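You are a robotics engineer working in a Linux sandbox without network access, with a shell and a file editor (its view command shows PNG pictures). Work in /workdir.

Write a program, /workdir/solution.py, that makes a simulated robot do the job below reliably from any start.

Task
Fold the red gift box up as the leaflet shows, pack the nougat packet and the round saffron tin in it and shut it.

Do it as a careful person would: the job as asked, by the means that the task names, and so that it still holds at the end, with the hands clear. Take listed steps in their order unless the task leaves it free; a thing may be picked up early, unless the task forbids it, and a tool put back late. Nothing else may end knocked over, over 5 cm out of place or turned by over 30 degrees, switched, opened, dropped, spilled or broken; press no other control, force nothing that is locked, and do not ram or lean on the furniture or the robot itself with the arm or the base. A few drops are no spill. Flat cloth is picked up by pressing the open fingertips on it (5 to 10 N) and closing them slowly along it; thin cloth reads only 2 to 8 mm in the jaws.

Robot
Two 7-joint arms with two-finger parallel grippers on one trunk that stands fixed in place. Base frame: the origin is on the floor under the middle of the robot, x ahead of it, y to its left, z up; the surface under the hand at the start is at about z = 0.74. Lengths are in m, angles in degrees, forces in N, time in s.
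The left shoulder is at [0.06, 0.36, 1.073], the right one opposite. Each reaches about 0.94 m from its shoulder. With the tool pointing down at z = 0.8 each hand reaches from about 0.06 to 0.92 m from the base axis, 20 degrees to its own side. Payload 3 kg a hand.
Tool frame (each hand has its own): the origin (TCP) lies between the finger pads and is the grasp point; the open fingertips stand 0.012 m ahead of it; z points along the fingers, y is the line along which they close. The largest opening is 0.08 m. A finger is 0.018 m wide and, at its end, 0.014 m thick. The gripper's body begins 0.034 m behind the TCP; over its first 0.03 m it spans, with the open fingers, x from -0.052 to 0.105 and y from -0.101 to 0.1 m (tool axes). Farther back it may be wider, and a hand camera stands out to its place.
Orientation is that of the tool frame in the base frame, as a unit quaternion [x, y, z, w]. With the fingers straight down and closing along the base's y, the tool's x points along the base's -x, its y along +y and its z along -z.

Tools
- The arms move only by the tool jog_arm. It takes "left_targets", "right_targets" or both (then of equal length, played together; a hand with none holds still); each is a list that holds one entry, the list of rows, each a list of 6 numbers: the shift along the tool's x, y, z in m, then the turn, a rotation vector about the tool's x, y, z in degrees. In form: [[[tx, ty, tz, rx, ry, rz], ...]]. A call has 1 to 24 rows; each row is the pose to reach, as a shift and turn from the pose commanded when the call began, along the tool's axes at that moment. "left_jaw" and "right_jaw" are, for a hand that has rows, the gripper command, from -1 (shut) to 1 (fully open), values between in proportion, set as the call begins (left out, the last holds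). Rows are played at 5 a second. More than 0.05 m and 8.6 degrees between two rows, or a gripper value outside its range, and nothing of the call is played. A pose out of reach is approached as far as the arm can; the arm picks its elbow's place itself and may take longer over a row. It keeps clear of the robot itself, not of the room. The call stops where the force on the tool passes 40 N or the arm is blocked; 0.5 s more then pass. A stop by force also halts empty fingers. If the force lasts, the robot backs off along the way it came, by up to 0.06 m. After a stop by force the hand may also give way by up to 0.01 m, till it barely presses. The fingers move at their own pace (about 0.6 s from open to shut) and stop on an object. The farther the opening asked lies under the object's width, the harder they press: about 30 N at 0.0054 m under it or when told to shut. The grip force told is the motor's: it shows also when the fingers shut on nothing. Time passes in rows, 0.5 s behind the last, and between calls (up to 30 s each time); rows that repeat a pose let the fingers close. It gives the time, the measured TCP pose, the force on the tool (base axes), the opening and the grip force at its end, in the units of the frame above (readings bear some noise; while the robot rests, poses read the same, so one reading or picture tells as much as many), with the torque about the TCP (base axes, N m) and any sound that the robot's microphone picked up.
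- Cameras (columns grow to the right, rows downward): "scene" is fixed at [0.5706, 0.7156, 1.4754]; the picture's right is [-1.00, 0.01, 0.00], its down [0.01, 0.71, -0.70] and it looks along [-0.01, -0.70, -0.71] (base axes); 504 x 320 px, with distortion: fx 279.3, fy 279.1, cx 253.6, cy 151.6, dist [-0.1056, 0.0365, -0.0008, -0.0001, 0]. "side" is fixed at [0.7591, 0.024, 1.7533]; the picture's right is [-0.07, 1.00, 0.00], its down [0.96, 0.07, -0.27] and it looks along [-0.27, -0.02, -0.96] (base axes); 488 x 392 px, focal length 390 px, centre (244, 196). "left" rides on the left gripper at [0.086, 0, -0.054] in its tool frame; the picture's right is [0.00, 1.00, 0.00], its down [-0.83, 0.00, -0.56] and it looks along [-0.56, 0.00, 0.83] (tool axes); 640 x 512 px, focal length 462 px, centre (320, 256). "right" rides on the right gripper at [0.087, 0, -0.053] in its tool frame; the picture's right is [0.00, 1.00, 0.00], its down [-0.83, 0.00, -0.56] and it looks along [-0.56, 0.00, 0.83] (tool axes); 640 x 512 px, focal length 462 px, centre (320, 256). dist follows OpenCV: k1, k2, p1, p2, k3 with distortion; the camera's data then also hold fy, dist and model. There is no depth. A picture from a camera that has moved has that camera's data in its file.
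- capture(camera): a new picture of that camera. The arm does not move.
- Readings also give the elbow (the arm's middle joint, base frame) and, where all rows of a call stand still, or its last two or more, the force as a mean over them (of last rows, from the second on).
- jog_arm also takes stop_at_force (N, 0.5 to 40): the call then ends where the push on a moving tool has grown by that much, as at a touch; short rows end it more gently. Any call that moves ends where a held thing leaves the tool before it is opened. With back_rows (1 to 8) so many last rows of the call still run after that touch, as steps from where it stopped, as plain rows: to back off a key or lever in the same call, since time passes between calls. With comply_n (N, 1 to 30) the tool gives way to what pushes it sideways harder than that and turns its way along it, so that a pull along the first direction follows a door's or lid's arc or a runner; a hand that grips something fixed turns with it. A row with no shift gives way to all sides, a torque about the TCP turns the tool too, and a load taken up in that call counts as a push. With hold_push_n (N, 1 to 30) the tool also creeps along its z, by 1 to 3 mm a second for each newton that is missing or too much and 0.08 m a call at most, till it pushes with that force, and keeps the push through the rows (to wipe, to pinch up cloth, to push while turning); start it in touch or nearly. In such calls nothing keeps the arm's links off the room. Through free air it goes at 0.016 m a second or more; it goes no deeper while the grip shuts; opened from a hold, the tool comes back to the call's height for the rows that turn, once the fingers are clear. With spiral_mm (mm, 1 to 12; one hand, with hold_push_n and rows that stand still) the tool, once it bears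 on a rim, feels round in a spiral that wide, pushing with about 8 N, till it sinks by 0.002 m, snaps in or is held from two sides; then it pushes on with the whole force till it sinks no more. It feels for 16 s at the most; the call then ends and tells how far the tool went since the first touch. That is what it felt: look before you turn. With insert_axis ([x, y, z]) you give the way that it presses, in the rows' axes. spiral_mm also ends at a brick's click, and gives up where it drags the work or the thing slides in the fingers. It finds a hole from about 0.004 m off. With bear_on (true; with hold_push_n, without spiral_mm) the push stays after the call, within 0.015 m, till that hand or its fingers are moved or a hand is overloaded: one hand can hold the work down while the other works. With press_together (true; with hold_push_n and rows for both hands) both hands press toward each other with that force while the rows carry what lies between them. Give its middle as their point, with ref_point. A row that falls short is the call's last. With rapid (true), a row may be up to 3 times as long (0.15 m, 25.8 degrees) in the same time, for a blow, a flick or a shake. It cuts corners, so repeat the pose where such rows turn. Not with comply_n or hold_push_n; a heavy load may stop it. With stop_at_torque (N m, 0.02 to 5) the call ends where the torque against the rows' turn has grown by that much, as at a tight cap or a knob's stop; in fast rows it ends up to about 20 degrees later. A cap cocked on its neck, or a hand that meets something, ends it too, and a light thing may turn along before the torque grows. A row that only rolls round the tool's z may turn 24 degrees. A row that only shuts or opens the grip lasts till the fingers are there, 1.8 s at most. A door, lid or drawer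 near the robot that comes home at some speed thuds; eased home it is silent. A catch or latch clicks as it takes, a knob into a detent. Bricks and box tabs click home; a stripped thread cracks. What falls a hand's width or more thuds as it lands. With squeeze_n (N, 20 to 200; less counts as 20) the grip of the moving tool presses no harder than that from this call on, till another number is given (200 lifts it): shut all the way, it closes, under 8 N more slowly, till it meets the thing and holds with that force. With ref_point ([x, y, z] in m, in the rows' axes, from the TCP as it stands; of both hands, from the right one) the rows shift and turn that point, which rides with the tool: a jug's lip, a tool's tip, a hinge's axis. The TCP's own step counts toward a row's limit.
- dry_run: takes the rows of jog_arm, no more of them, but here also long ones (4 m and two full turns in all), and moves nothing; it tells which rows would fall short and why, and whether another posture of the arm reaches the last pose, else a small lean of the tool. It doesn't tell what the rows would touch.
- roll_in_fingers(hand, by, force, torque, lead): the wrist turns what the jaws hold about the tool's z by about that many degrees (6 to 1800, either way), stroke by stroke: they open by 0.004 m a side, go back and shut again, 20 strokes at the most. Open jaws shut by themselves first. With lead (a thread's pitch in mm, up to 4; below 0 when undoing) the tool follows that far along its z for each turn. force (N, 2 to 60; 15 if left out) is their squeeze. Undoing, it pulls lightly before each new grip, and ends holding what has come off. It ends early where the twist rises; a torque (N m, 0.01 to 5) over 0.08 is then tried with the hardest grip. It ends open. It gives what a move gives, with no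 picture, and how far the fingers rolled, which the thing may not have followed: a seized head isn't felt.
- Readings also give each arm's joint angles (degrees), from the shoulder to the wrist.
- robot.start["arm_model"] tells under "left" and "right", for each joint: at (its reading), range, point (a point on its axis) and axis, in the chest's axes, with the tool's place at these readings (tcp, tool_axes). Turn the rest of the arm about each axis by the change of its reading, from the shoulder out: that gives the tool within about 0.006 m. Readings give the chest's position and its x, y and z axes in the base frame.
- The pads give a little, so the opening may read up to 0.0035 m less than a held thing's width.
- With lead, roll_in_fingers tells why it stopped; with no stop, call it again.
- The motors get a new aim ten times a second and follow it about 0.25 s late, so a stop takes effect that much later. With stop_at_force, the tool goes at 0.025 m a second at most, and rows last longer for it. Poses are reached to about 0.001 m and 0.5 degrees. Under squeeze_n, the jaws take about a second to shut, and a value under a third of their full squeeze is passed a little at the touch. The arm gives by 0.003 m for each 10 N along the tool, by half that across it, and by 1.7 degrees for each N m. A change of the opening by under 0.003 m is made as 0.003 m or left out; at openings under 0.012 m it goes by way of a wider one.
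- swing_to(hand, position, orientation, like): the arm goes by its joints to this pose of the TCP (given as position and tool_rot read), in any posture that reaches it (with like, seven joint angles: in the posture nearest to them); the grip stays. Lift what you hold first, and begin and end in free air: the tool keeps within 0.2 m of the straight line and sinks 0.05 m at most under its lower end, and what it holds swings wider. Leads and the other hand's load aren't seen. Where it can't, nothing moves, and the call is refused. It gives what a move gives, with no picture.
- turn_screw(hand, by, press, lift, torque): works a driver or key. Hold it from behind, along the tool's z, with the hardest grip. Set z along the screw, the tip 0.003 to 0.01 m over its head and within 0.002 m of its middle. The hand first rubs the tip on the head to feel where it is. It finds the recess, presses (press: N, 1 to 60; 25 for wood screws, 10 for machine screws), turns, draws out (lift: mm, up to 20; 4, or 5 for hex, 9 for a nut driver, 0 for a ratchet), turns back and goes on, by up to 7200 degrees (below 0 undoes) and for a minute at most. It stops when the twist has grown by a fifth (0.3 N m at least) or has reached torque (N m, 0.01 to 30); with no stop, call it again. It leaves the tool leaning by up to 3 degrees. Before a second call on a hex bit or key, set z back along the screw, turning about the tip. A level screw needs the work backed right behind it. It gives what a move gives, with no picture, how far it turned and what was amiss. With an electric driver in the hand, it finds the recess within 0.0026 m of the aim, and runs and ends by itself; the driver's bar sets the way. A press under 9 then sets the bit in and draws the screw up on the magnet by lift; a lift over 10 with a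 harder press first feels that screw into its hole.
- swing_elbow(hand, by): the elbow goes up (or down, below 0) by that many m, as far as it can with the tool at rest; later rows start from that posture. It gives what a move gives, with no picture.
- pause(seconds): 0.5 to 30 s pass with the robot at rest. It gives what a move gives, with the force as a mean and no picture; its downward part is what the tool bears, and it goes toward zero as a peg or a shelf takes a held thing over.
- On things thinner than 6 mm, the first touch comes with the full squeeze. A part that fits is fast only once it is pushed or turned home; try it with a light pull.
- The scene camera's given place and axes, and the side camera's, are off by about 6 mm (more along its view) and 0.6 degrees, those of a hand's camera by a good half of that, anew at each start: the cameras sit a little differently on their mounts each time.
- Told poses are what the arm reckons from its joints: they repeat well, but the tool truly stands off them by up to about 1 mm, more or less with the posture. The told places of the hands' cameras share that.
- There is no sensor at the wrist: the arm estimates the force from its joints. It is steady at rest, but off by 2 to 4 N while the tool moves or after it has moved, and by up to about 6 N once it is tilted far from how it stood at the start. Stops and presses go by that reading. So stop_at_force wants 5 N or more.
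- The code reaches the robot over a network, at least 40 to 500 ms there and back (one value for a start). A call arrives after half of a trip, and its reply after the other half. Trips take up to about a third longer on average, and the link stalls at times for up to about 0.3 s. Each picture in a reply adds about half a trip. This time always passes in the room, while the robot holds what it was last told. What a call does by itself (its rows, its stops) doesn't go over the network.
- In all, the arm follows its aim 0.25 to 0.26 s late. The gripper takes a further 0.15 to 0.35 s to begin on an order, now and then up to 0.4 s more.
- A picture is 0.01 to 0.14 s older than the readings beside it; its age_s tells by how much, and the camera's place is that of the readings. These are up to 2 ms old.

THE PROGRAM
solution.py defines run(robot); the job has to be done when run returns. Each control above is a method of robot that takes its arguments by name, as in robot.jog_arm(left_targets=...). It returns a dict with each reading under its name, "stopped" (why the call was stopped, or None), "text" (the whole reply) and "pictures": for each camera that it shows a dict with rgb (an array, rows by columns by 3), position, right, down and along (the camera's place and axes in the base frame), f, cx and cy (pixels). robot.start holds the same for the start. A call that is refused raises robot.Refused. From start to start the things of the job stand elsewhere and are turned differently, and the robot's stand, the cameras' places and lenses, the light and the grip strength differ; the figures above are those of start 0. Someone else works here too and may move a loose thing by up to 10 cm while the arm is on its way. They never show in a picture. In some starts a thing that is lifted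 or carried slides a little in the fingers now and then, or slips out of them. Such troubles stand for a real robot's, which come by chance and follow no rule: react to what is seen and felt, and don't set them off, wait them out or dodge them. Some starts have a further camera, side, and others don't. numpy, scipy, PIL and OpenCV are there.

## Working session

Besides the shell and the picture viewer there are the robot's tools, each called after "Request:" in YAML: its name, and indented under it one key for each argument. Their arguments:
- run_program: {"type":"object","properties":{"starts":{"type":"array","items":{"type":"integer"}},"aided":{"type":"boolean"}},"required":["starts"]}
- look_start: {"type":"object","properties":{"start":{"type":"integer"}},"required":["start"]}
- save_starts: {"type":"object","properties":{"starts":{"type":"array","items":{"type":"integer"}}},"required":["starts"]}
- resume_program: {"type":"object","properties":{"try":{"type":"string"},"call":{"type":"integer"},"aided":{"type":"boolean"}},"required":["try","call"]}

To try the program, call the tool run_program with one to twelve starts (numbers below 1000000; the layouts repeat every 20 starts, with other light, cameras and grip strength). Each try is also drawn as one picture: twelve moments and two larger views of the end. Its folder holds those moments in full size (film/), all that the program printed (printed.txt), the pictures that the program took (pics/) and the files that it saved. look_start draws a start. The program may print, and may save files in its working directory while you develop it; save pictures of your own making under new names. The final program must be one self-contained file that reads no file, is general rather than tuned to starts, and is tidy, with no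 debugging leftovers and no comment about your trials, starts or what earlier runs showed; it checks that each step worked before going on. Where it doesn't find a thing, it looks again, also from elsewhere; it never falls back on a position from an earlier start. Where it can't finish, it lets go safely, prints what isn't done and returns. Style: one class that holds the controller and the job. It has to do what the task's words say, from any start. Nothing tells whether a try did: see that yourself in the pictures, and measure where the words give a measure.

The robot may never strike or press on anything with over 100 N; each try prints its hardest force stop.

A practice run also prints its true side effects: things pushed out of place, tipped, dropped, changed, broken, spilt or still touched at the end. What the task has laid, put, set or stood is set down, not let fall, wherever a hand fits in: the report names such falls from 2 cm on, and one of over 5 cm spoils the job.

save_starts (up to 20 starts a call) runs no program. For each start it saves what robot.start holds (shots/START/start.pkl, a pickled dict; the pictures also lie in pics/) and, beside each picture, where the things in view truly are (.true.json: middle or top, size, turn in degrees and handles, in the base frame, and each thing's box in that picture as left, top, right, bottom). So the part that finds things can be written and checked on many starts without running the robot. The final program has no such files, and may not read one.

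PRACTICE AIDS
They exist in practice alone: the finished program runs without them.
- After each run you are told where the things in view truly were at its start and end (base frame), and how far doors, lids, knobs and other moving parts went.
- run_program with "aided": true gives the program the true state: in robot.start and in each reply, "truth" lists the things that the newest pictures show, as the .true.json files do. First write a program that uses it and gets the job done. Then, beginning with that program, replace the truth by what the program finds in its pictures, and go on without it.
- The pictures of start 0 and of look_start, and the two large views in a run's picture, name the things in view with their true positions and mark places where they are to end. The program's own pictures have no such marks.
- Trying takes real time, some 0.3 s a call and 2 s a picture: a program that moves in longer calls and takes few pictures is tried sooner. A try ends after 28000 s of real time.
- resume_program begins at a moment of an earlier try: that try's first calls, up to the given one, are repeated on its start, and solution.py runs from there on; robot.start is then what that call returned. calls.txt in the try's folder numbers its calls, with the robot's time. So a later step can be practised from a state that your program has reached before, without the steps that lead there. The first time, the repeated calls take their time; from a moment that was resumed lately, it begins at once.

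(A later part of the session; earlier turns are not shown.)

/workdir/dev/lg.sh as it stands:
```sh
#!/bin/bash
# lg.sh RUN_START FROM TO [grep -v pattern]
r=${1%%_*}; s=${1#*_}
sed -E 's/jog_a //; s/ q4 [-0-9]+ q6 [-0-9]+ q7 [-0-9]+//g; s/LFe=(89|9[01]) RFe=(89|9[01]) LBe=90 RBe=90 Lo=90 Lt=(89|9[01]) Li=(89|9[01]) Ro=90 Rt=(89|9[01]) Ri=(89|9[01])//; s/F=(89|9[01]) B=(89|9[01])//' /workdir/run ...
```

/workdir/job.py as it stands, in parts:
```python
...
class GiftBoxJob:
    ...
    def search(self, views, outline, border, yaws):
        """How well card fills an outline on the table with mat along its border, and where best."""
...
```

```bash
cd /workdir; for s in 3 5 8 9 10 14 16 17; do echo "--- $s"; grep -E "^==|Looking|TROUBLE" runs/100_start$s/log.txt runs/100_start$s/printed.txt -h | cut -c1-200; done
```

```text
--- 3
== 124 t198 begin_box [+1 +3 +0] F=86 
== 157 t264 raise_back_wall [+2 +1 +0] F=86 B=69 
== 164 t291 crease_back_wall [+2 +1 +0] F=85 B=90 LBe=-25 RBe=-11 
== 177 t320 turn_for_ears [+5 -2 +0] F=69 B=86 LBe=-11 RBe=-11 
== 204 t383 fold_ears -1 [+1 -1 -0] F=75 B=75 LFe=100 LBe=92 RBe=-11 
== 232 t450 fold_ears 1 [+3 -2 +0] F=71 B=70 LFe=99 RFe=96 LBe=92 RBe=90 
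== 244 t479 straighten_walls [-1 +1 +0] F=86 B=91 LFe=99 RFe=96 LBe=92 RBe=90 
== 297 t573 fold_left_wall [+1 +1 +0] F=89 B=89 LFe=90 RFe=96 LBe=90 RBe=90 Lo=90 Lt=93 Li=87 
== 350 t667 fold_right_wall [+2 -2 +0] F=90 B=89 LFe=90 RFe=90 LBe=90 RBe=90 Lo=90 Lt=93 Li=87 Ro=90 Rt=90 Ri=89 
== 385 t725 pack nougat packet [+1 -1 +0] F=90 B=89 LFe=90 RFe=90 LBe=90 RBe=90 Lo=90 Lt=93 Li=87 Ro=90 Rt=90 Ri=89 nou[-29   6  12] rou[329 -63  18] 
== 414 t773 pack saffron tin [+1 -1 -0] F=90 B=89 LFe=90 RFe=90 LBe=90 RBe=90 Lo=90 Lt=92 Li=87 Ro=90 Rt=90 Ri=89 nou[-29   6  12] rou[29 -3 11] 
== 450 t852 fold_wings [-0 -0 +1] F=90 B=90 LFe=90 RFe=90 LBe=90 RBe=90 Lo=90 Lt=95 Li=85 Ro=90 Rt=90 Ri=89 Lw=94 Rw=92 nou[-30   7  12] rou[28 -2 11] 
== 483 t927 shut_box [+1 -1 +0] F=89 B=91 lid=92 tuck=88 LFe=90 RFe=90 LBe=90 RBe=90 Lo=90 Lt=94 Li=85 Ro=90 Rt=90 Ri=89 Lw=94 Rw=92 nou[-29   6  12] rou[28 -2 11] 
== 487 t934 end [+1 -1 +0] F=89 B=91 lid=92 tuck=88 LFe=90 RFe=90 LBe=90 RBe=90 Lo=90 Lt=94 Li=85 Ro=90 Rt=90 Ri=89 Lw=94 Rw=92 nou[-29   6  12] rou[28 -2 11] 
== 487 t934 end [+1 -1 +0] F=89 B=91 lid=92 tuck=88 LFe=90 RFe=90 LBe=90 RBe=90 Lo=90 Lt=94 Li=85 Ro=90 Rt=90 Ri=89 Lw=94 Rw=92 nou[-29   6  12] rou[28 -2 11] 
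--- 5
== 150 t207 begin_box [+1 +4 +1] F=85 
== 184 t268 raise_back_wall [+3 -1 +1] F=85 B=69 tuck=3 
== 191 t293 crease_back_wall [+3 -1 +1] F=85 B=89 tuck=3 LBe=-23 RBe=-9 
== 201 t315 turn_for_ears [+3 +1 +0] F=68 B=88 tuck=3 LBe=-9 RBe=-9 
== 228 t375 fold_ears -1 [+1 -1 +0] F=73 B=75 tuck=3 LFe=94 LBe=91 RBe=-9 
== 255 t437 fold_ears 1 [+2 -2 +1] F=74 B=74 tuck=3 LFe=94 RFe=97 LBe=91 RBe=91 
== 267 t463 straighten_walls [+0 +1 +1] F=86 B=90 tuck=3 LFe=94 RFe=97 LBe=91 RBe=91 
== 318 t532 fold_left_wall [-1 +1 +1] F=90 B=88 tuck=3 LFe=90 RFe=97 LBe=90 RBe=91 Lo=90 Lt=90 Li=89 
== 372 t627 fold_right_wall [-2 -1 +0] F=90 B=89 tuck=3 LFe=90 RFe=90 LBe=90 RBe=90 Lo=90 Lt=90 Li=89 Ro=90 Rt=94 Ri=85 
== 402 t674 pack nougat packet [+3 -2 +0] F=90 B=89 tuck=3 LFe=90 RFe=90 LBe=90 RBe=90 Lo=90 Lt=90 Li=89 Ro=90 Rt=94 Ri=85 nou[-27   3  12] rou[491  95  18] 
== 425 t711 pack saffron tin [+2 -2 +0] F=90 B=89 tuck=3 LFe=90 RFe=90 LBe=90 RBe=90 Lo=90 Lt=90 Li=89 Ro=90 Rt=94 Ri=85 nou[-28   3  12] rou[28 -4 11] 
TROUBLE fold_wings stopped in row 1 (right hand): the force on the tool passed its limit at 40 N (the readings are from after the stop); the commanded pose is now the measured one
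== 433 t728 end [+2 -1 +0] F=90 B=90 tuck=3 LFe=90 RFe=90 LBe=90 RBe=90 Lo=90 Lt=90 Li=89 Ro=90 Rt=94 Ri=85 nou[-28   4  12] rou[29 -4 11] 
TROUBLE fold_wings stopped in row 1 (right hand): the force on the tool passed its limit at 40 N (the readings are from after the stop); the commanded pose is now the measured one
== 433 t728 end [+2 -1 +0] F=90 B=90 tuck=3 LFe=90 RFe=90 LBe=90 RBe=90 Lo=90 Lt=90 Li=89 Ro=90 Rt=94 Ri=85 nou[-28   4  12] rou[29 -4 11] 
--- 8
== 129 t242 begin_box [+1 +1 +1] F=87 LFe=-8 RFe=-8 
== 162 t317 raise_back_wall [+2 +0 +1] F=87 B=69 LFe=-8 RFe=-8 
== 169 t345 crease_back_wall [+2 +0 +1] F=87 B=90 LFe=-8 RFe=-8 LBe=-24 RBe=-10 
== 179 t370 turn_for_ears [+3 -2 +0] F=70 B=89 LFe=-8 RFe=-8 LBe=-10 RBe=-10 
== 206 t440 fold_ears -1 [+1 -2 +1] F=75 B=75 LFe=97 RFe=-8 LBe=91 RBe=-10 
== 234 t515 fold_ears 1 [+1 -3 +1] F=75 B=74 LFe=97 RFe=98 LBe=91 RBe=92 
== 246 t546 straighten_walls [+1 -0 +1] F=87 B=91 LFe=97 RFe=98 LBe=91 RBe=92 
== 306 t664 fold_left_wall [-0 +0 +0] F=90 B=89 LFe=90 RFe=98 LBe=90 RBe=92 Lo=90 Lt=89 Li=90 
== 358 t774 fold_right_wall [+1 -2 +0] F=90 B=89 LFe=90 RFe=90 LBe=90 RBe=90 Lo=90 Lt=89 Li=90 Ro=90 Rt=89 Ri=90 
== 387 t830 pack nougat packet [+1 -2 +1] F=90 B=89 LFe=90 RFe=90 LBe=90 RBe=90 Lo=90 Lt=88 Li=91 Ro=90 Rt=89 Ri=90 nou[-26   4  12] rou[338  75  18] 
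== 410 t876 pack saffron tin [+1 -2 +1] F=90 B=89 LFe=90 RFe=90 LBe=90 RBe=90 Lo=90 Lt=88 Li=91 Ro=90 Rt=89 Ri=90 nou[-28   3  12] rou[29 -4 11] 
== 446 t966 fold_wings [+0 +0 +1] F=90 B=90 LFe=90 RFe=90 LBe=90 RBe=90 Lo=90 Lt=97 Li=83 Ro=90 Rt=89 Ri=90 Lw=92 Rw=95 nou[-30   4  12] rou[28 -2 11] 
== 480 t1048 shut_box [+1 -1 +0] F=89 B=91 lid=91 tuck=88 LFe=90 RFe=90 LBe=90 RBe=90 Lo=90 Lt=96 Li=83 Ro=90 Rt=89 Ri=90 Lw=92 Rw=95 nou[-28   2  12] rou[28 -4 11] 
== 484 t1056 end [+1 -1 +0] F=89 B=91 lid=91 tuck=88 LFe=90 RFe=90 LBe=90 RBe=90 Lo=90 Lt=96 Li=83 Ro=90 Rt=89 Ri=90 Lw=92 Rw=95 nou[-28   2  12] rou[28 -4 11] 
== 484 t1056 end [+1 -1 +0] F=89 B=91 lid=91 tuck=88 LFe=90 RFe=90 LBe=90 RBe=90 Lo=90 Lt=96 Li=83 Ro=90 Rt=89 Ri=90 Lw=92 Rw=95 nou[-28   2  12] rou[28 -4 11] 
--- 9
== 127 t224 begin_box [+1 -0 +0] F=88 LFe=-10 RFe=-10 
== 159 t296 raise_back_wall [+1 +0 +0] F=88 B=69 tuck=4 LFe=-10 RFe=-10 
== 166 t323 crease_back_wall [+1 +0 +0] F=88 B=89 tuck=3 LFe=-10 RFe=-10 LBe=-9 RBe=-9 
== 176 t348 turn_for_ears [+2 -0 +0] F=70 B=87 tuck=3 LFe=-10 RFe=-10 LBe=-9 RBe=-9 
== 202 t413 fold_ears -1 [+1 -2 -0] F=75 B=73 tuck=3 LFe=97 RFe=-10 LBe=92 RBe=-9 
== 228 t481 fold_ears 1 [-1 -1 -0] F=76 B=73 tuck=3 LFe=97 RFe=93 LBe=92 RBe=90 
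== 240 t511 straighten_walls [-0 -0 -0] F=88 B=90 tuck=3 LFe=97 RFe=93 LBe=92 RBe=90 
== 287 t589 fold_left_wall [-0 +0 -0] F=90 B=89 tuck=3 LFe=90 RFe=93 LBe=90 RBe=90 Lo=90 Lt=87 Li=92 
== 336 t683 fold_right_wall [-1 -1 +0] F=90 B=89 tuck=3 LFe=90 RFe=90 LBe=90 RBe=90 Lo=90 Lt=87 Li=92 Ro=90 Rt=90 Ri=90 
== 366 t738 pack nougat packet [+2 -1 +0] F=90 B=89 tuck=3 LFe=90 RFe=90 LBe=90 RBe=90 Lo=90 Lt=87 Li=92 Ro=90 Rt=90 Ri=90 nou[-28   2  12] rou[ 340 -104   18] 
== 389 t782 pack saffron tin [+2 -1 +0] F=90 B=89 tuck=3 LFe=90 RFe=90 LBe=90 RBe=90 Lo=90 Lt=87 Li=92 Ro=90 Rt=90 Ri=90 nou[-29   2  12] rou[29 -3 11] 
== 425 t865 fold_wings [+2 -1 +0] F=90 B=90 LFe=90 RFe=90 LBe=90 RBe=90 Lo=90 Lt=87 Li=92 Ro=90 Rt=90 Ri=90 Lw=92 Rw=95 nou[-28   1  12] rou[29 -3 11] 
== 459 t946 shut_box [+1 -0 +0] F=89 B=91 lid=90 tuck=89 LFe=90 RFe=90 LBe=90 RBe=90 Lo=90 Lt=87 Li=92 Ro=90 Rt=90 Ri=90 Lw=92 Rw=94 nou[-29   4  12] rou[29  0 11] 
== 463 t954 end [+1 -0 +0] F=89 B=91 lid=90 tuck=89 LFe=90 RFe=90 LBe=90 RBe=90 Lo=90 Lt=87 Li=92 Ro=90 Rt=90 Ri=90 Lw=92 Rw=94 nou[-29   4  12] rou[29  0 11] 
== 463 t954 end [+1 -0 +0] F=89 B=91 lid=90 tuck=89 LFe=90 RFe=90 LBe=90 RBe=90 Lo=90 Lt=87 Li=92 Ro=90 Rt=90 Ri=90 Lw=92 Rw=94 nou[-29   4  12] rou[29  0 11] 
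--- 10
== 89 t154 begin_box [+0 +2 +1] F=87 LFe=-7 RFe=-7 
== 121 t223 raise_back_wall [+2 -1 +1] F=87 B=69 tuck=3 LFe=-7 RFe=-7 
== 128 t251 crease_back_wall [+2 -1 +1] F=87 B=89 tuck=3 LFe=-7 RFe=-7 LBe=-22 RBe=-9 
== 139 t276 turn_for_ears [+4 -1 +0] F=70 B=88 tuck=3 LFe=-7 RFe=-7 LBe=-9 RBe=-9 
== 164 t339 fold_ears -1 [+2 -2 +1] F=74 B=74 tuck=3 LFe=97 RFe=-7 LBe=91 RBe=-9 
== 191 t405 fold_ears 1 [+1 -1 -0] F=74 B=74 tuck=3 LFe=97 RFe=96 LBe=91 RBe=91 
== 203 t434 straighten_walls [+1 -1 +0] F=87 B=90 tuck=3 LFe=97 RFe=96 LBe=91 RBe=91 
== 253 t514 fold_left_wall [+2 +0 +0] F=90 B=89 tuck=3 LFe=90 RFe=96 LBe=90 RBe=91 Lo=90 Lt=91 Li=89 
== 310 t623 fold_right_wall [+2 -2 +0] F=90 B=89 tuck=3 LFe=90 RFe=90 LBe=90 RBe=90 Lo=90 Lt=90 Li=89 Ro=90 Rt=93 Ri=87 
== 340 t675 pack nougat packet [+1 -1 +1] F=90 B=89 tuck=3 LFe=90 RFe=90 LBe=90 RBe=90 Lo=90 Lt=90 Li=89 Ro=90 Rt=93 Ri=87 nou[-29   4  12] rou[363  72  18] 
== 363 t717 pack saffron tin [+1 -1 +0] F=90 B=89 tuck=3 LFe=90 RFe=90 LBe=90 RBe=90 Lo=90 Lt=90 Li=89 Ro=90 Rt=93 Ri=87 nou[-28   4  12] rou[29 -2 11] 
== 399 t799 fold_wings [-0 +1 +0] F=90 B=90 LFe=90 RFe=90 LBe=90 RBe=90 Lo=90 Lt=93 Li=88 Ro=90 Rt=92 Ri=87 Lw=93 Rw=96 nou[-29   6  12] rou[29 -1 11] 
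== 433 t878 shut_box [+1 -2 +0] F=89 B=91 lid=92 tuck=88 LFe=90 RFe=90 LBe=90 RBe=90 Lo=90 Lt=92 Li=88 Ro=90 Rt=92 Ri=87 Lw=93 Rw=96 nou[-28   4  12] rou[30 -3 11] 
== 437 t885 end [+1 -2 +0] F=89 B=91 lid=92 tuck=88 LFe=90 RFe=90 LBe=90 RBe=90 Lo=90 Lt=92 Li=88 Ro=90 Rt=92 Ri=87 Lw=93 Rw=96 nou[-28   4  12] rou[30 -3 11] 
== 437 t885 end [+1 -2 +0] F=89 B=91 lid=92 tuck=88 LFe=90 RFe=90 LBe=90 RBe=90 Lo=90 Lt=92 Li=88 Ro=90 Rt=92 Ri=87 Lw=93 Rw=96 nou[-28   4  12] rou[30 -3 11] 
--- 14
== 86 t137 begin_box [+2 +1 +0] F=87 LFe=-8 RFe=-8 
== 117 t201 raise_back_wall [+2 +0 -0] F=87 B=69 tuck=4 LFe=-8 RFe=-8 
== 124 t226 crease_back_wall [+2 +0 -0] F=87 B=89 tuck=3 LFe=-8 RFe=-8 LBe=-21 RBe=-8 
== 134 t250 turn_for_ears [+2 -1 +0] F=70 B=88 tuck=3 LFe=-8 RFe=-8 LBe=-8 RBe=-8 
== 159 t310 fold_ears -1 [+0 -1 +1] F=75 B=75 tuck=3 LFe=95 RFe=-8 LBe=90 RBe=-8 
== 186 t374 fold_ears 1 [+0 -1 -0] F=74 B=75 tuck=3 LFe=95 RFe=98 LBe=90 RBe=91 
== 198 t402 straighten_walls [-0 +1 +0] F=88 B=90 tuck=3 LFe=95 RFe=98 LBe=90 RBe=91 
== 251 t490 fold_left_wall [-0 +1 +0] F=90 B=89 tuck=3 LFe=90 RFe=98 LBe=90 RBe=91 Lo=90 Lt=90 Li=89 
== 309 t592 fold_right_wall [-0 -1 +0] F=90 B=89 tuck=3 LFe=90 RFe=90 LBe=90 RBe=90 Lo=90 Lt=90 Li=89 Ro=90 Rt=91 Ri=88 
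== 338 t640 pack nougat packet [+1 -0 -0] F=90 B=89 tuck=3 LFe=90 RFe=90 LBe=90 RBe=90 Lo=90 Lt=90 Li=89 Ro=90 Rt=91 Ri=88 nou[-31   5  12] rou[452 -26  18] 
== 361 t680 pack saffron tin [+1 -0 -0] F=90 B=89 tuck=3 LFe=90 RFe=90 LBe=90 RBe=90 Lo=90 Lt=90 Li=89 Ro=90 Rt=91 Ri=88 nou[-32   5  12] rou[29 -1 11] 
== 397 t757 fold_wings [-1 -2 -0] F=90 B=90 tuck=3 LFe=90 RFe=90 LBe=90 RBe=90 Lo=90 Lt=97 Li=84 Ro=90 Rt=91 Ri=88 Lw=94 Rw=93 nou[-33   4  12] rou[27 -2 11] 
== 430 t829 shut_box [+1 -1 +0] F=89 B=91 lid=91 tuck=88 LFe=90 RFe=90 LBe=90 RBe=90 Lo=90 Lt=96 Li=83 Ro=90 Rt=91 Ri=88 Lw=94 Rw=93 nou[-30   8  12] rou[30  2 11] 
== 434 t835 end [+1 -1 +0] F=89 B=91 lid=91 tuck=88 LFe=90 RFe=90 LBe=90 RBe=90 Lo=90 Lt=96 Li=83 Ro=90 Rt=91 Ri=88 Lw=94 Rw=93 nou[-30   8  12] rou[30  2 11] 
== 434 t835 end [+1 -1 +0] F=89 B=91 lid=91 tuck=88 LFe=90 RFe=90 LBe=90 RBe=90 Lo=90 Lt=96 Li=83 Ro=90 Rt=91 Ri=88 Lw=94 Rw=93 nou[-30   8  12] rou[30  2 11] 
--- 16
== 166 t241 begin_box [+0 +2 +0] F=86 LFe=-6 RFe=-6 
== 198 t303 raise_back_wall [+0 +1 +0] F=86 B=69 LFe=-6 RFe=-6 
== 205 t329 crease_back_wall [+0 +1 +0] F=85 B=90 LFe=-6 RFe=-6 LBe=-27 RBe=-12 
== 215 t352 turn_for_ears [+2 -2 +0] F=69 B=89 LFe=-6 RFe=-6 LBe=-12 RBe=-12 
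== 242 t412 fold_ears -1 [+1 -2 +1] F=74 B=74 LFe=92 RFe=-6 LBe=91 RBe=-12 
== 269 t474 fold_ears 1 [-1 -3 +0] F=74 B=72 LFe=92 RFe=95 LBe=91 RBe=90 
== 281 t501 straighten_walls [+0 -1 -0] F=87 B=92 LFe=92 RFe=95 LBe=91 RBe=90 
== 328 t569 fold_left_wall [-1 -2 +0] F=90 B=90 LFe=90 RFe=95 LBe=90 RBe=90 Lo=90 Lt=90 Li=89 
== 384 t666 fold_right_wall [-1 -2 +0] F=90 B=90 LFe=90 RFe=90 LBe=90 RBe=90 Lo=90 Lt=90 Li=90 Ro=90 Rt=91 Ri=89 
== 413 t711 pack nougat packet [+1 -1 +0] F=90 B=90 LFe=90 RFe=90 LBe=90 RBe=90 Lo=90 Lt=90 Li=90 Ro=90 Rt=91 Ri=89 nou[-29   5  12] rou[504  85  18] 
== 437 t750 pack saffron tin [+2 -1 +0] F=90 B=90 LFe=90 RFe=90 LBe=90 RBe=90 Lo=90 Lt=90 Li=90 Ro=90 Rt=91 Ri=89 nou[-29   5  12] rou[29 -3 11] 
== 473 t825 fold_wings [-4 +1 +0] F=90 B=90 LFe=90 RFe=90 LBe=90 RBe=90 Lo=90 Lt=91 Li=88 Ro=90 Rt=91 Ri=89 Lw=94 Rw=92 nou[-33   7  12] rou[26  1 11] 
== 506 t894 shut_box [+1 -1 -0] F=89 B=91 lid=92 tuck=88 LFe=90 RFe=90 LBe=90 RBe=90 Lo=90 Lt=91 Li=88 Ro=90 Rt=91 Ri=89 Lw=94 Rw=92 nou[-28   6  12] rou[32  0 11] 
== 510 t901 end [+1 -1 -0] F=89 B=91 lid=92 tuck=88 LFe=90 RFe=90 LBe=90 RBe=90 Lo=90 Lt=91 Li=88 Ro=90 Rt=91 Ri=89 Lw=94 Rw=92 nou[-28   6  12] rou[32  0 11] 
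== 510 t901 end [+1 -1 -0] F=89 B=91 lid=92 tuck=88 LFe=90 RFe=90 LBe=90 RBe=90 Lo=90 Lt=91 Li=88 Ro=90 Rt=91 Ri=89 Lw=94 Rw=92 nou[-28   6  12] rou[32  0 11] 
--- 17
== 205 t280 begin_box [+1 +4 +1] F=87 LFe=-8 RFe=-8 
== 237 t342 raise_back_wall [+1 +1 +0] F=87 B=69 tuck=4 LFe=-8 RFe=-8 
== 244 t368 crease_back_wall [+0 -0 +0] F=86 B=90 tuck=4 LFe=-8 RFe=-8 LBe=-26 RBe=-12 
== 254 t389 turn_for_ears [+2 -1 +0] F=70 B=89 tuck=4 LFe=-8 RFe=-8 LBe=-12 RBe=-12 
== 279 t447 fold_ears -1 [+0 -2 +0] F=74 B=74 tuck=4 LFe=94 RFe=-8 LBe=92 RBe=-12 
== 305 t508 fold_ears 1 [-1 -0 -0] F=75 B=72 tuck=4 LFe=94 RFe=93 LBe=92 RBe=91 
== 317 t536 straighten_walls [-0 -0 +0] F=87 B=91 tuck=3 LFe=94 RFe=93 LBe=92 RBe=91 
== 365 t605 fold_left_wall [-2 -1 +1] F=90 B=90 tuck=3 LFe=90 RFe=93 LBe=90 RBe=91 Lo=90 Lt=90 Li=89 
== 421 t702 fold_right_wall [-1 -2 +0] F=90 B=90 tuck=3 LFe=90 RFe=90 LBe=90 RBe=90 Lo=90 Lt=90 Li=89 Ro=90 Rt=92 Ri=87 
== 456 t754 pack nougat packet [+2 -2 -0] F=90 B=90 tuck=3 LFe=90 RFe=90 LBe=90 RBe=90 Lo=90 Lt=90 Li=89 Ro=90 Rt=92 Ri=87 nou[-28   2  12] rou[337  15  18] 
== 485 t800 pack saffron tin [+1 -2 -0] F=90 B=90 tuck=3 LFe=90 RFe=90 LBe=90 RBe=90 Lo=90 Lt=90 Li=89 Ro=90 Rt=92 Ri=87 nou[-32   3  12] rou[30 -3 11] 
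== 521 t875 fold_wings [-6 +0 +2] F=90 B=90 tuck=3 LFe=90 RFe=90 LBe=90 RBe=90 Lo=90 Lt=92 Li=87 Ro=90 Rt=92 Ri=87 Lw=91 Rw=89 nou[-37   5  12] rou[26  2 11] 
== 555 t946 shut_box [+2 -1 +0] F=89 B=91 lid=91 tuck=88 LFe=90 RFe=90 LBe=90 RBe=90 Lo=90 Lt=92 Li=87 Ro=90 Rt=92 Ri=87 Lw=91 Rw=89 nou[-29   4  12] rou[34  0 11] 
== 559 t952 end [+2 -1 +0] F=89 B=91 lid=91 tuck=88 LFe=90 RFe=90 LBe=90 RBe=90 Lo=90 Lt=92 Li=87 Ro=90 Rt=92 Ri=87 Lw=91 Rw=89 nou[-29   4  12] rou[34  0 11] 
== 559 t952 end [+2 -1 +0] F=89 B=91 lid=91 tuck=88 LFe=90 RFe=90 LBe=90 RBe=90 Lo=90 Lt=92 Li=87 Ro=90 Rt=92 Ri=87 Lw=91 Rw=89 nou[-29   4  12] rou[34  0 11] 
```

```bash
cd /workdir; cat > tmp/jumps.py <<'E'
import glob,re,sys
for f in sorted(glob.glob('runs/09[0-9]_*/log.txt')+glob.glob('runs/1[0-9][0-9]_*/log.txt')):
    last=None;call='';prev=None;out=[]
    for l in open(f):
        if l.startswith('#'): call=' '.join(l.split()[:3])
        m=re.match(r'\s+\[([-+]\d+) ([-+]\d+) ([-+]\d+)',l)
        if m:
            e=[int(x) for x in m.groups()]
            if last and max(abs(e[0]-last[0]),abs(e[1]-last[1]))>25 and not re.search('drag_blank|slide|feel_mat|locate_blank|survey',call): out.append((call,last,e))
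            last=e
    if out: print(f,out[:4])
E
python tmp/jumps.py; grep -l "Looking again" runs/09[6-9]*/printed.txt runs/100*/printed.txt; W=200 dev/lg.sh 100_17 421 456 'pause'
```

```text
runs/091_start1/log.txt [('#37 jog_a hover:451', [29, -82, 57], [-3, -1, -1])]
runs/091_start16/log.txt [('#36 jog_a hover:451', [42, -98, 38], [-2, 0, 1]), ('#67 jog_a hover:451', [-47, -22, 55], [-5, 2, 0]), ('#191 jog_a crease_back_wall:746', [-2, -5, 0], [11, -31, 7])]
runs/091_start4/log.txt [('#35 jog_a hover:451', [-64, 80, -1], [-3, -1, -1])]
runs/092_start1/log.txt [('#165 jog_a hold_panel:596', [52, 76, -47], [0, -1, 0]), ('#348 jog_a packed:969', [1, -2, 0], [-81, -34, 7])]
runs/092_start11/log.txt [('#196 jog_a hold_panel:596', [56, 76, -47], [1, 0, 0])]
runs/092_start16/log.txt [('#217 jog_a hold_panel:596', [53, 73, -48], [-2, -1, 0]), ('#471 jog_a fold_tuck:1058', [5, -1, 0], [5, 34, 0]), ('#473 jog_a fold_tuck:1060', [5, 34, 0], [6, 5, 0]), ('#492 jog_a close_lid:1095', [8, -1, 1], [7, 38, 0])]
runs/092_start4/log.txt [('#132 jog_a hold_panel:596', [54, 87, -52], [-5, 0, 0])]
runs/093_start16/log.txt [('#532 jog_a press_lid_home:1102', [-3, -32, -9], [32, -9, -65])]
runs/096_start1/log.txt [('#167 jog_a hold_panel:598', [52, 78, -47], [-1, -1, 0])]
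runs/096_start11/log.txt [('#212 jog_a hold_panel:598', [54, 71, -47], [0, -1, 0])]
runs/096_start19/log.txt [('#160 jog_a hold_panel:598', [56, 76, -52], [-1, -1, 0])]
runs/096_start2/log.txt [('#234 jog_a hold_panel:598', [56, 81, -51], [-1, -1, 0])]
runs/096_start4/log.txt [('#205 jog_a hold_panel:598', [56, 87, -51], [-3, 0, 0]), ('#453 jog_a fold_wing:1039', [6, 2, 2], [32, -9, -3])]
runs/096_start7/log.txt [('#128 jog_a hold_panel:598', [42, 78, -47], [-3, -1, 0]), ('#415 jog_a is_shut:1132', [4, 27, 11], [4, 0, 0])]
runs/097_start1/log.txt [('#161 jog_a hold_panel:584', [58, 77, -46], [2, -1, 0])]
runs/097_start13/log.txt [('#152 jog_a hold_panel:584', [57, 84, -51], [2, -1, 0])]
runs/097_start2/log.txt [('#232 jog_a hold_panel:584', [57, 79, -52], [1, -1, 0])]
runs/097_start4/log.txt [('#124 jog_a hold_panel:584', [59, 82, -51], [3, -1, 0])]
runs/097_start7/log.txt [('#124 jog_a hold_panel:584', [44, 77, -46], [0, -1, 0])]
runs/098_start0/log.txt [('#126 jog_a hold_panel:602', [53, 85, -50], [0, 0, 0])]
runs/098_start15/log.txt [('#190 jog_a hold_panel:602', [52, 77, -46], [0, -1, 0])]
runs/098_start17/log.txt [('#196 jog_a hold_panel:602', [56, 80, -46], [1, -2, 0])]
runs/098_start3/log.txt [('#160 jog_a hold_panel:602', [57, 74, -46], [4, -2, 0])]
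runs/098_start6/log.txt [('#156 jog_a hold_panel:602', [53, 78, -46], [0, -1, 0])]
runs/098_start9/log.txt [('#306 jog_a hold_panel:602', [45, 77, -46], [0, 0, 0])]
runs/100_start10/log.txt [('#135 jog_a hold_panel:623', [49, 78, -42], [4, -1, 0])]
runs/100_start14/log.txt [('#131 jog_a hold_panel:623', [44, 80, -42], [2, -1, 0])]
runs/100_start16/log.txt [('#212 jog_a hold_panel:623', [53, 82, -43], [2, -2, 0])]
runs/100_start17/log.txt [('#251 jog_a hold_panel:623', [59, 82, -44], [2, -1, 0])]
runs/100_start3/log.txt [('#171 jog_a hold_panel:623', [49, 78, -42], [6, -4, 0])]
runs/100_start5/log.txt [('#198 jog_a hold_panel:623', [48, 78, -42], [3, 0, 0])]
runs/100_start8/log.txt [('#176 jog_a hold_panel:623', [49, 80, -42], [3, -2, 0])]
runs/100_start9/log.txt [('#173 jog_a hold_panel:623', [77, 106, -43], [2, 0, 0])]
runs/096_start1/printed.txt
runs/096_start11/printed.txt
runs/096_start19/printed.txt
runs/098_start15/printed.txt
runs/098_start3/printed.txt
runs/098_start6/printed.txt
#421 release_front:663 l p[-170 -70 130] F[1 -1 -2] w28
#422 find_gift:958 r p[399 -20 330] F[-1 3 -1] w68 [-1 -2 +0] tuck=3 LFe=90 RFe=90 LBe=90 RBe=90 Lo=90 Lt=90 Li=89 Ro=90 Rt=92 Ri=87 nou[254 -38 19] rou[334 16 18]
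#424 find_gift:959 right spot 0.22 [453.1 -42.7 210. ] [-1.1 -1.3]
#425 find_gift:958 r p[400 -20 330] F[0 1 0] w68
#427 find_gift:959 right spot 0.08 [507.7 -123.9 180. ] [-1.7 -0.1]
#428 find_gift:958 r p[380 110 330] F[-1 1 -1] w68
#430 find_gift:959 right spot 0.08 [506.1 -124.2 180. ] [-0.1 0.2]
#431 find_gift:958 r p[569 30 330] F[0 2 -1] w68
#433 find_gift:959 right spot 0.19 [507.3 -121.7 180. ] [-1.3 -2.3]
#434 find_gift:958 r p[400 -20 330] F[1 1 -1] w68
#436 find_gift:959 right spot 0.21 [453.1 -42.7 210. ] [-1.1 -1.3]
#437 take_gift:977 r p[258 -47 120] F[-1 0 0] w68
#439 sight_gift:966 right spot 0.30 [453.4 -43.1 210. ] [-1.4 -0.9]
#440 take_gift:981 r p[259 -47 62] F[1 0 0] w68
#442 sight_gift:966 right spot 0.32 [454.4 -42.8 210. ] [-2.4 -1.2]
#443 take_gift:983 r p[258 -45 58] F[-1 1 1] w68
#444 take_gift:984 r p[259 -45 30] F[0 1 0] w68
#445 take_gift:985 r p[259 -45 30] F[0 1 0] w48
#446 take_gift:986 r p[258 -45 65] F[-2 0 -2] w48 [-1 -2 +0] tuck=3 LFe=90 RFe=90 LBe=90 RBe=90 Lo=90 Lt=90 Li=89 Ro=90 Rt=92 Ri=87 nou[254 -37 54] rou[334 16 18]
#447 put_gift:999 r p[-30 -6 50] F[-1 1 0] w48 [-1 -2 +0] tuck=3 LFe=90 RFe=90 LBe=90 RBe=90 Lo=90 Lt=90 Li=89 Ro=90 Rt=92 Ri=87 nou[-31 3 39]tilt6 rou[334 16 18]
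#448 put_gift:1002 r p[-30 -6 28] F[1 1 -1] w48 [-1 -2 +0] tuck=3 LFe=90 RFe=90 LBe=90 RBe=90 Lo=90 Lt=90 Li=89 Ro=90 Rt=92 Ri=87 nou[-31 3 17]tilt6 rou[334 16 18]
#449 put_gift:1003 r p[-30 -6 28] F[1 2 0] w52 [-1 -2 +0] tuck=3 LFe=90 RFe=90 LBe=90 RBe=90 Lo=90 Lt=90 Li=89 Ro=90 Rt=92 Ri=87 nou[-31 3 12] rou[334 16 18]
#450 put_gift:1004 r p[-30 -6 87] F[0 0 -1] w52 [-1 -2 +0] tuck=3 LFe=90 RFe=90 LBe=90 RBe=90 Lo=90 Lt=90 Li=89 Ro=90 Rt=92 Ri=87 nou[-31 2 12] rou[334 16 18]
#451 locate_box:1010 r p[105 -85 146] F[0 2 0] w52
#453 locate_box:1011 right match 0.75 fit 66 [490. 213. -89.9] [+2 -2 -0] F=9
#454 packed:1030 r p[0 -23 142] F[-1 1 1] w52 [+2 -2 -0] tuck=3 LFe=90 RFe=90 LBe=90 RBe=90 Lo=90 Lt=90 Li=89 Ro=90 Rt=92 Ri=87 nou[-28 2 12] rou[337 15 18]
#456 packed:1031 right spot 0.27 [493.7 241.2 180. ] [-1.7 -0.2]
```

```bash
cd /workdir; cat > tmp/spots.py <<'E'
import glob,re,sys,collections
D=collections.defaultdict(list)
for f in sorted(glob.glob('runs/09[2-9]_*/log.txt')+glob.glob('runs/1[0-9][0-9]_*/log.txt')):
    call=''
    for l in open(f):
        if l.startswith('#'): call=l.split()[2].split(':')[0]
        m=re.match(r'\s+spot ([-\d.]+) \[([^\]]*)\] \[([^\]]*)\]',l)
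        if m:
            c=float(m[1]); p=[float(x) for x in m[2].split()]; e=[float(x) for x in m[3].split()]
            kind='tin' if p[2]==180 and True else 'nou'
            D[call,kind,max(map(abs,e))<8].append((c,f[5:-8]))
for k in sorted(D):
    v=sorted(D[k]); print(k,len(v),[x[0] for x in v[:8]],'...',[x[0] for x in v[-6:]], v[0][1], v[-1][1])
E
python tmp/spots.py; grep -h "match" runs/09[6-9]*/log.txt runs/100*/log.txt | sort | uniq -c | awk '{printf "%s:%s ",$3,$1}'; echo; grep -h -B1 "shows" runs/09[7-9]*/log.txt runs/100*/log.txt | grep -v '^--' | paste - - | awk '{print $3,$7,$9,$11}' | sed 's/:[0-9]*//' | sort | uniq -c | awk '{print $2,$3,$4,$5}' | head -0
```

```text
('find_gift', 'nou', True) 52 [0.16, 0.16, 0.16, 0.17, 0.17, 0.17, 0.17, 0.18] ... [0.26, 0.27, 0.28, 0.28, 0.28, 0.29] 092_start4 096_start11
('find_gift', 'tin', False) 6 [0.03, 0.04, 0.04, 0.05, 0.05, 0.06] ... [0.03, 0.04, 0.04, 0.05, 0.05, 0.06] 096_start1 096_start1
('find_gift', 'tin', True) 43 [0.06, 0.08, 0.08, 0.08, 0.08, 0.08, 0.08, 0.09] ... [0.23, 0.23, 0.24, 0.25, 0.25, 0.27] 096_start1 100_start5
('packed', 'nou', False) 21 [0.03, 0.03, 0.03, 0.03, 0.03, 0.03, 0.03, 0.05] ... [0.06, 0.06, 0.06, 0.06, 0.08, 0.08] 092_start1 096_start11
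('packed', 'tin', False) 5 [0.11, 0.11, 0.12, 0.12, 0.13] ... [0.11, 0.11, 0.12, 0.12, 0.13] 092_start11 098_start15
('packed', 'tin', True) 46 [0.2, 0.21, 0.22, 0.24, 0.24, 0.24, 0.24, 0.25] ... [0.65, 0.69, 0.69, 0.7, 0.71, 0.71] 096_start7 098_start15
('sight_gift', 'nou', False) 3 [0.26, 0.35, 0.35] ... [0.26, 0.35, 0.35] 096_start7 096_start19
('sight_gift', 'nou', True) 101 [0.18, 0.23, 0.23, 0.23, 0.23, 0.23, 0.23, 0.23] ... [0.36, 0.36, 0.36, 0.36, 0.38, 0.39] 097_start2 096_start19
('sight_gift', 'tin', False) 1 [0.04] ... [0.04] 098_start15 098_start15
('sight_gift', 'tin', True) 63 [0.06, 0.09, 0.13, 0.14, 0.15, 0.25, 0.26, 0.26] ... [0.54, 0.55, 0.55, 0.56, 0.58, 0.72] 096_start4 097_start1
('take_gift', 'nou', True) 14 [0.07, 0.07, 0.08, 0.08, 0.08, 0.08, 0.08, 0.09] ... [0.09, 0.09, 0.09, 0.09, 0.11, 0.11] 092_start4 092_start16
('take_gift', 'tin', False) 1 [0.08] ... [0.08] 092_start11 092_start11
('take_gift', 'tin', True) 3 [0.09, 0.09, 0.12] ... [0.09, 0.09, 0.12] 092_start11 092_start16
0.60:1 0.61:1 0.70:2 0.71:4 0.72:8 0.73:9 0.74:9 0.75:17 0.76:12 0.77:12 0.78:5 0.79:10 0.80:3 0.82:3 0.83:3 0.84:2 0.85:7 0.86:16 0.87:9 0.88:36 0.89:12 0.90:14 0.91:1 0.92:4 0.93:5 
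```

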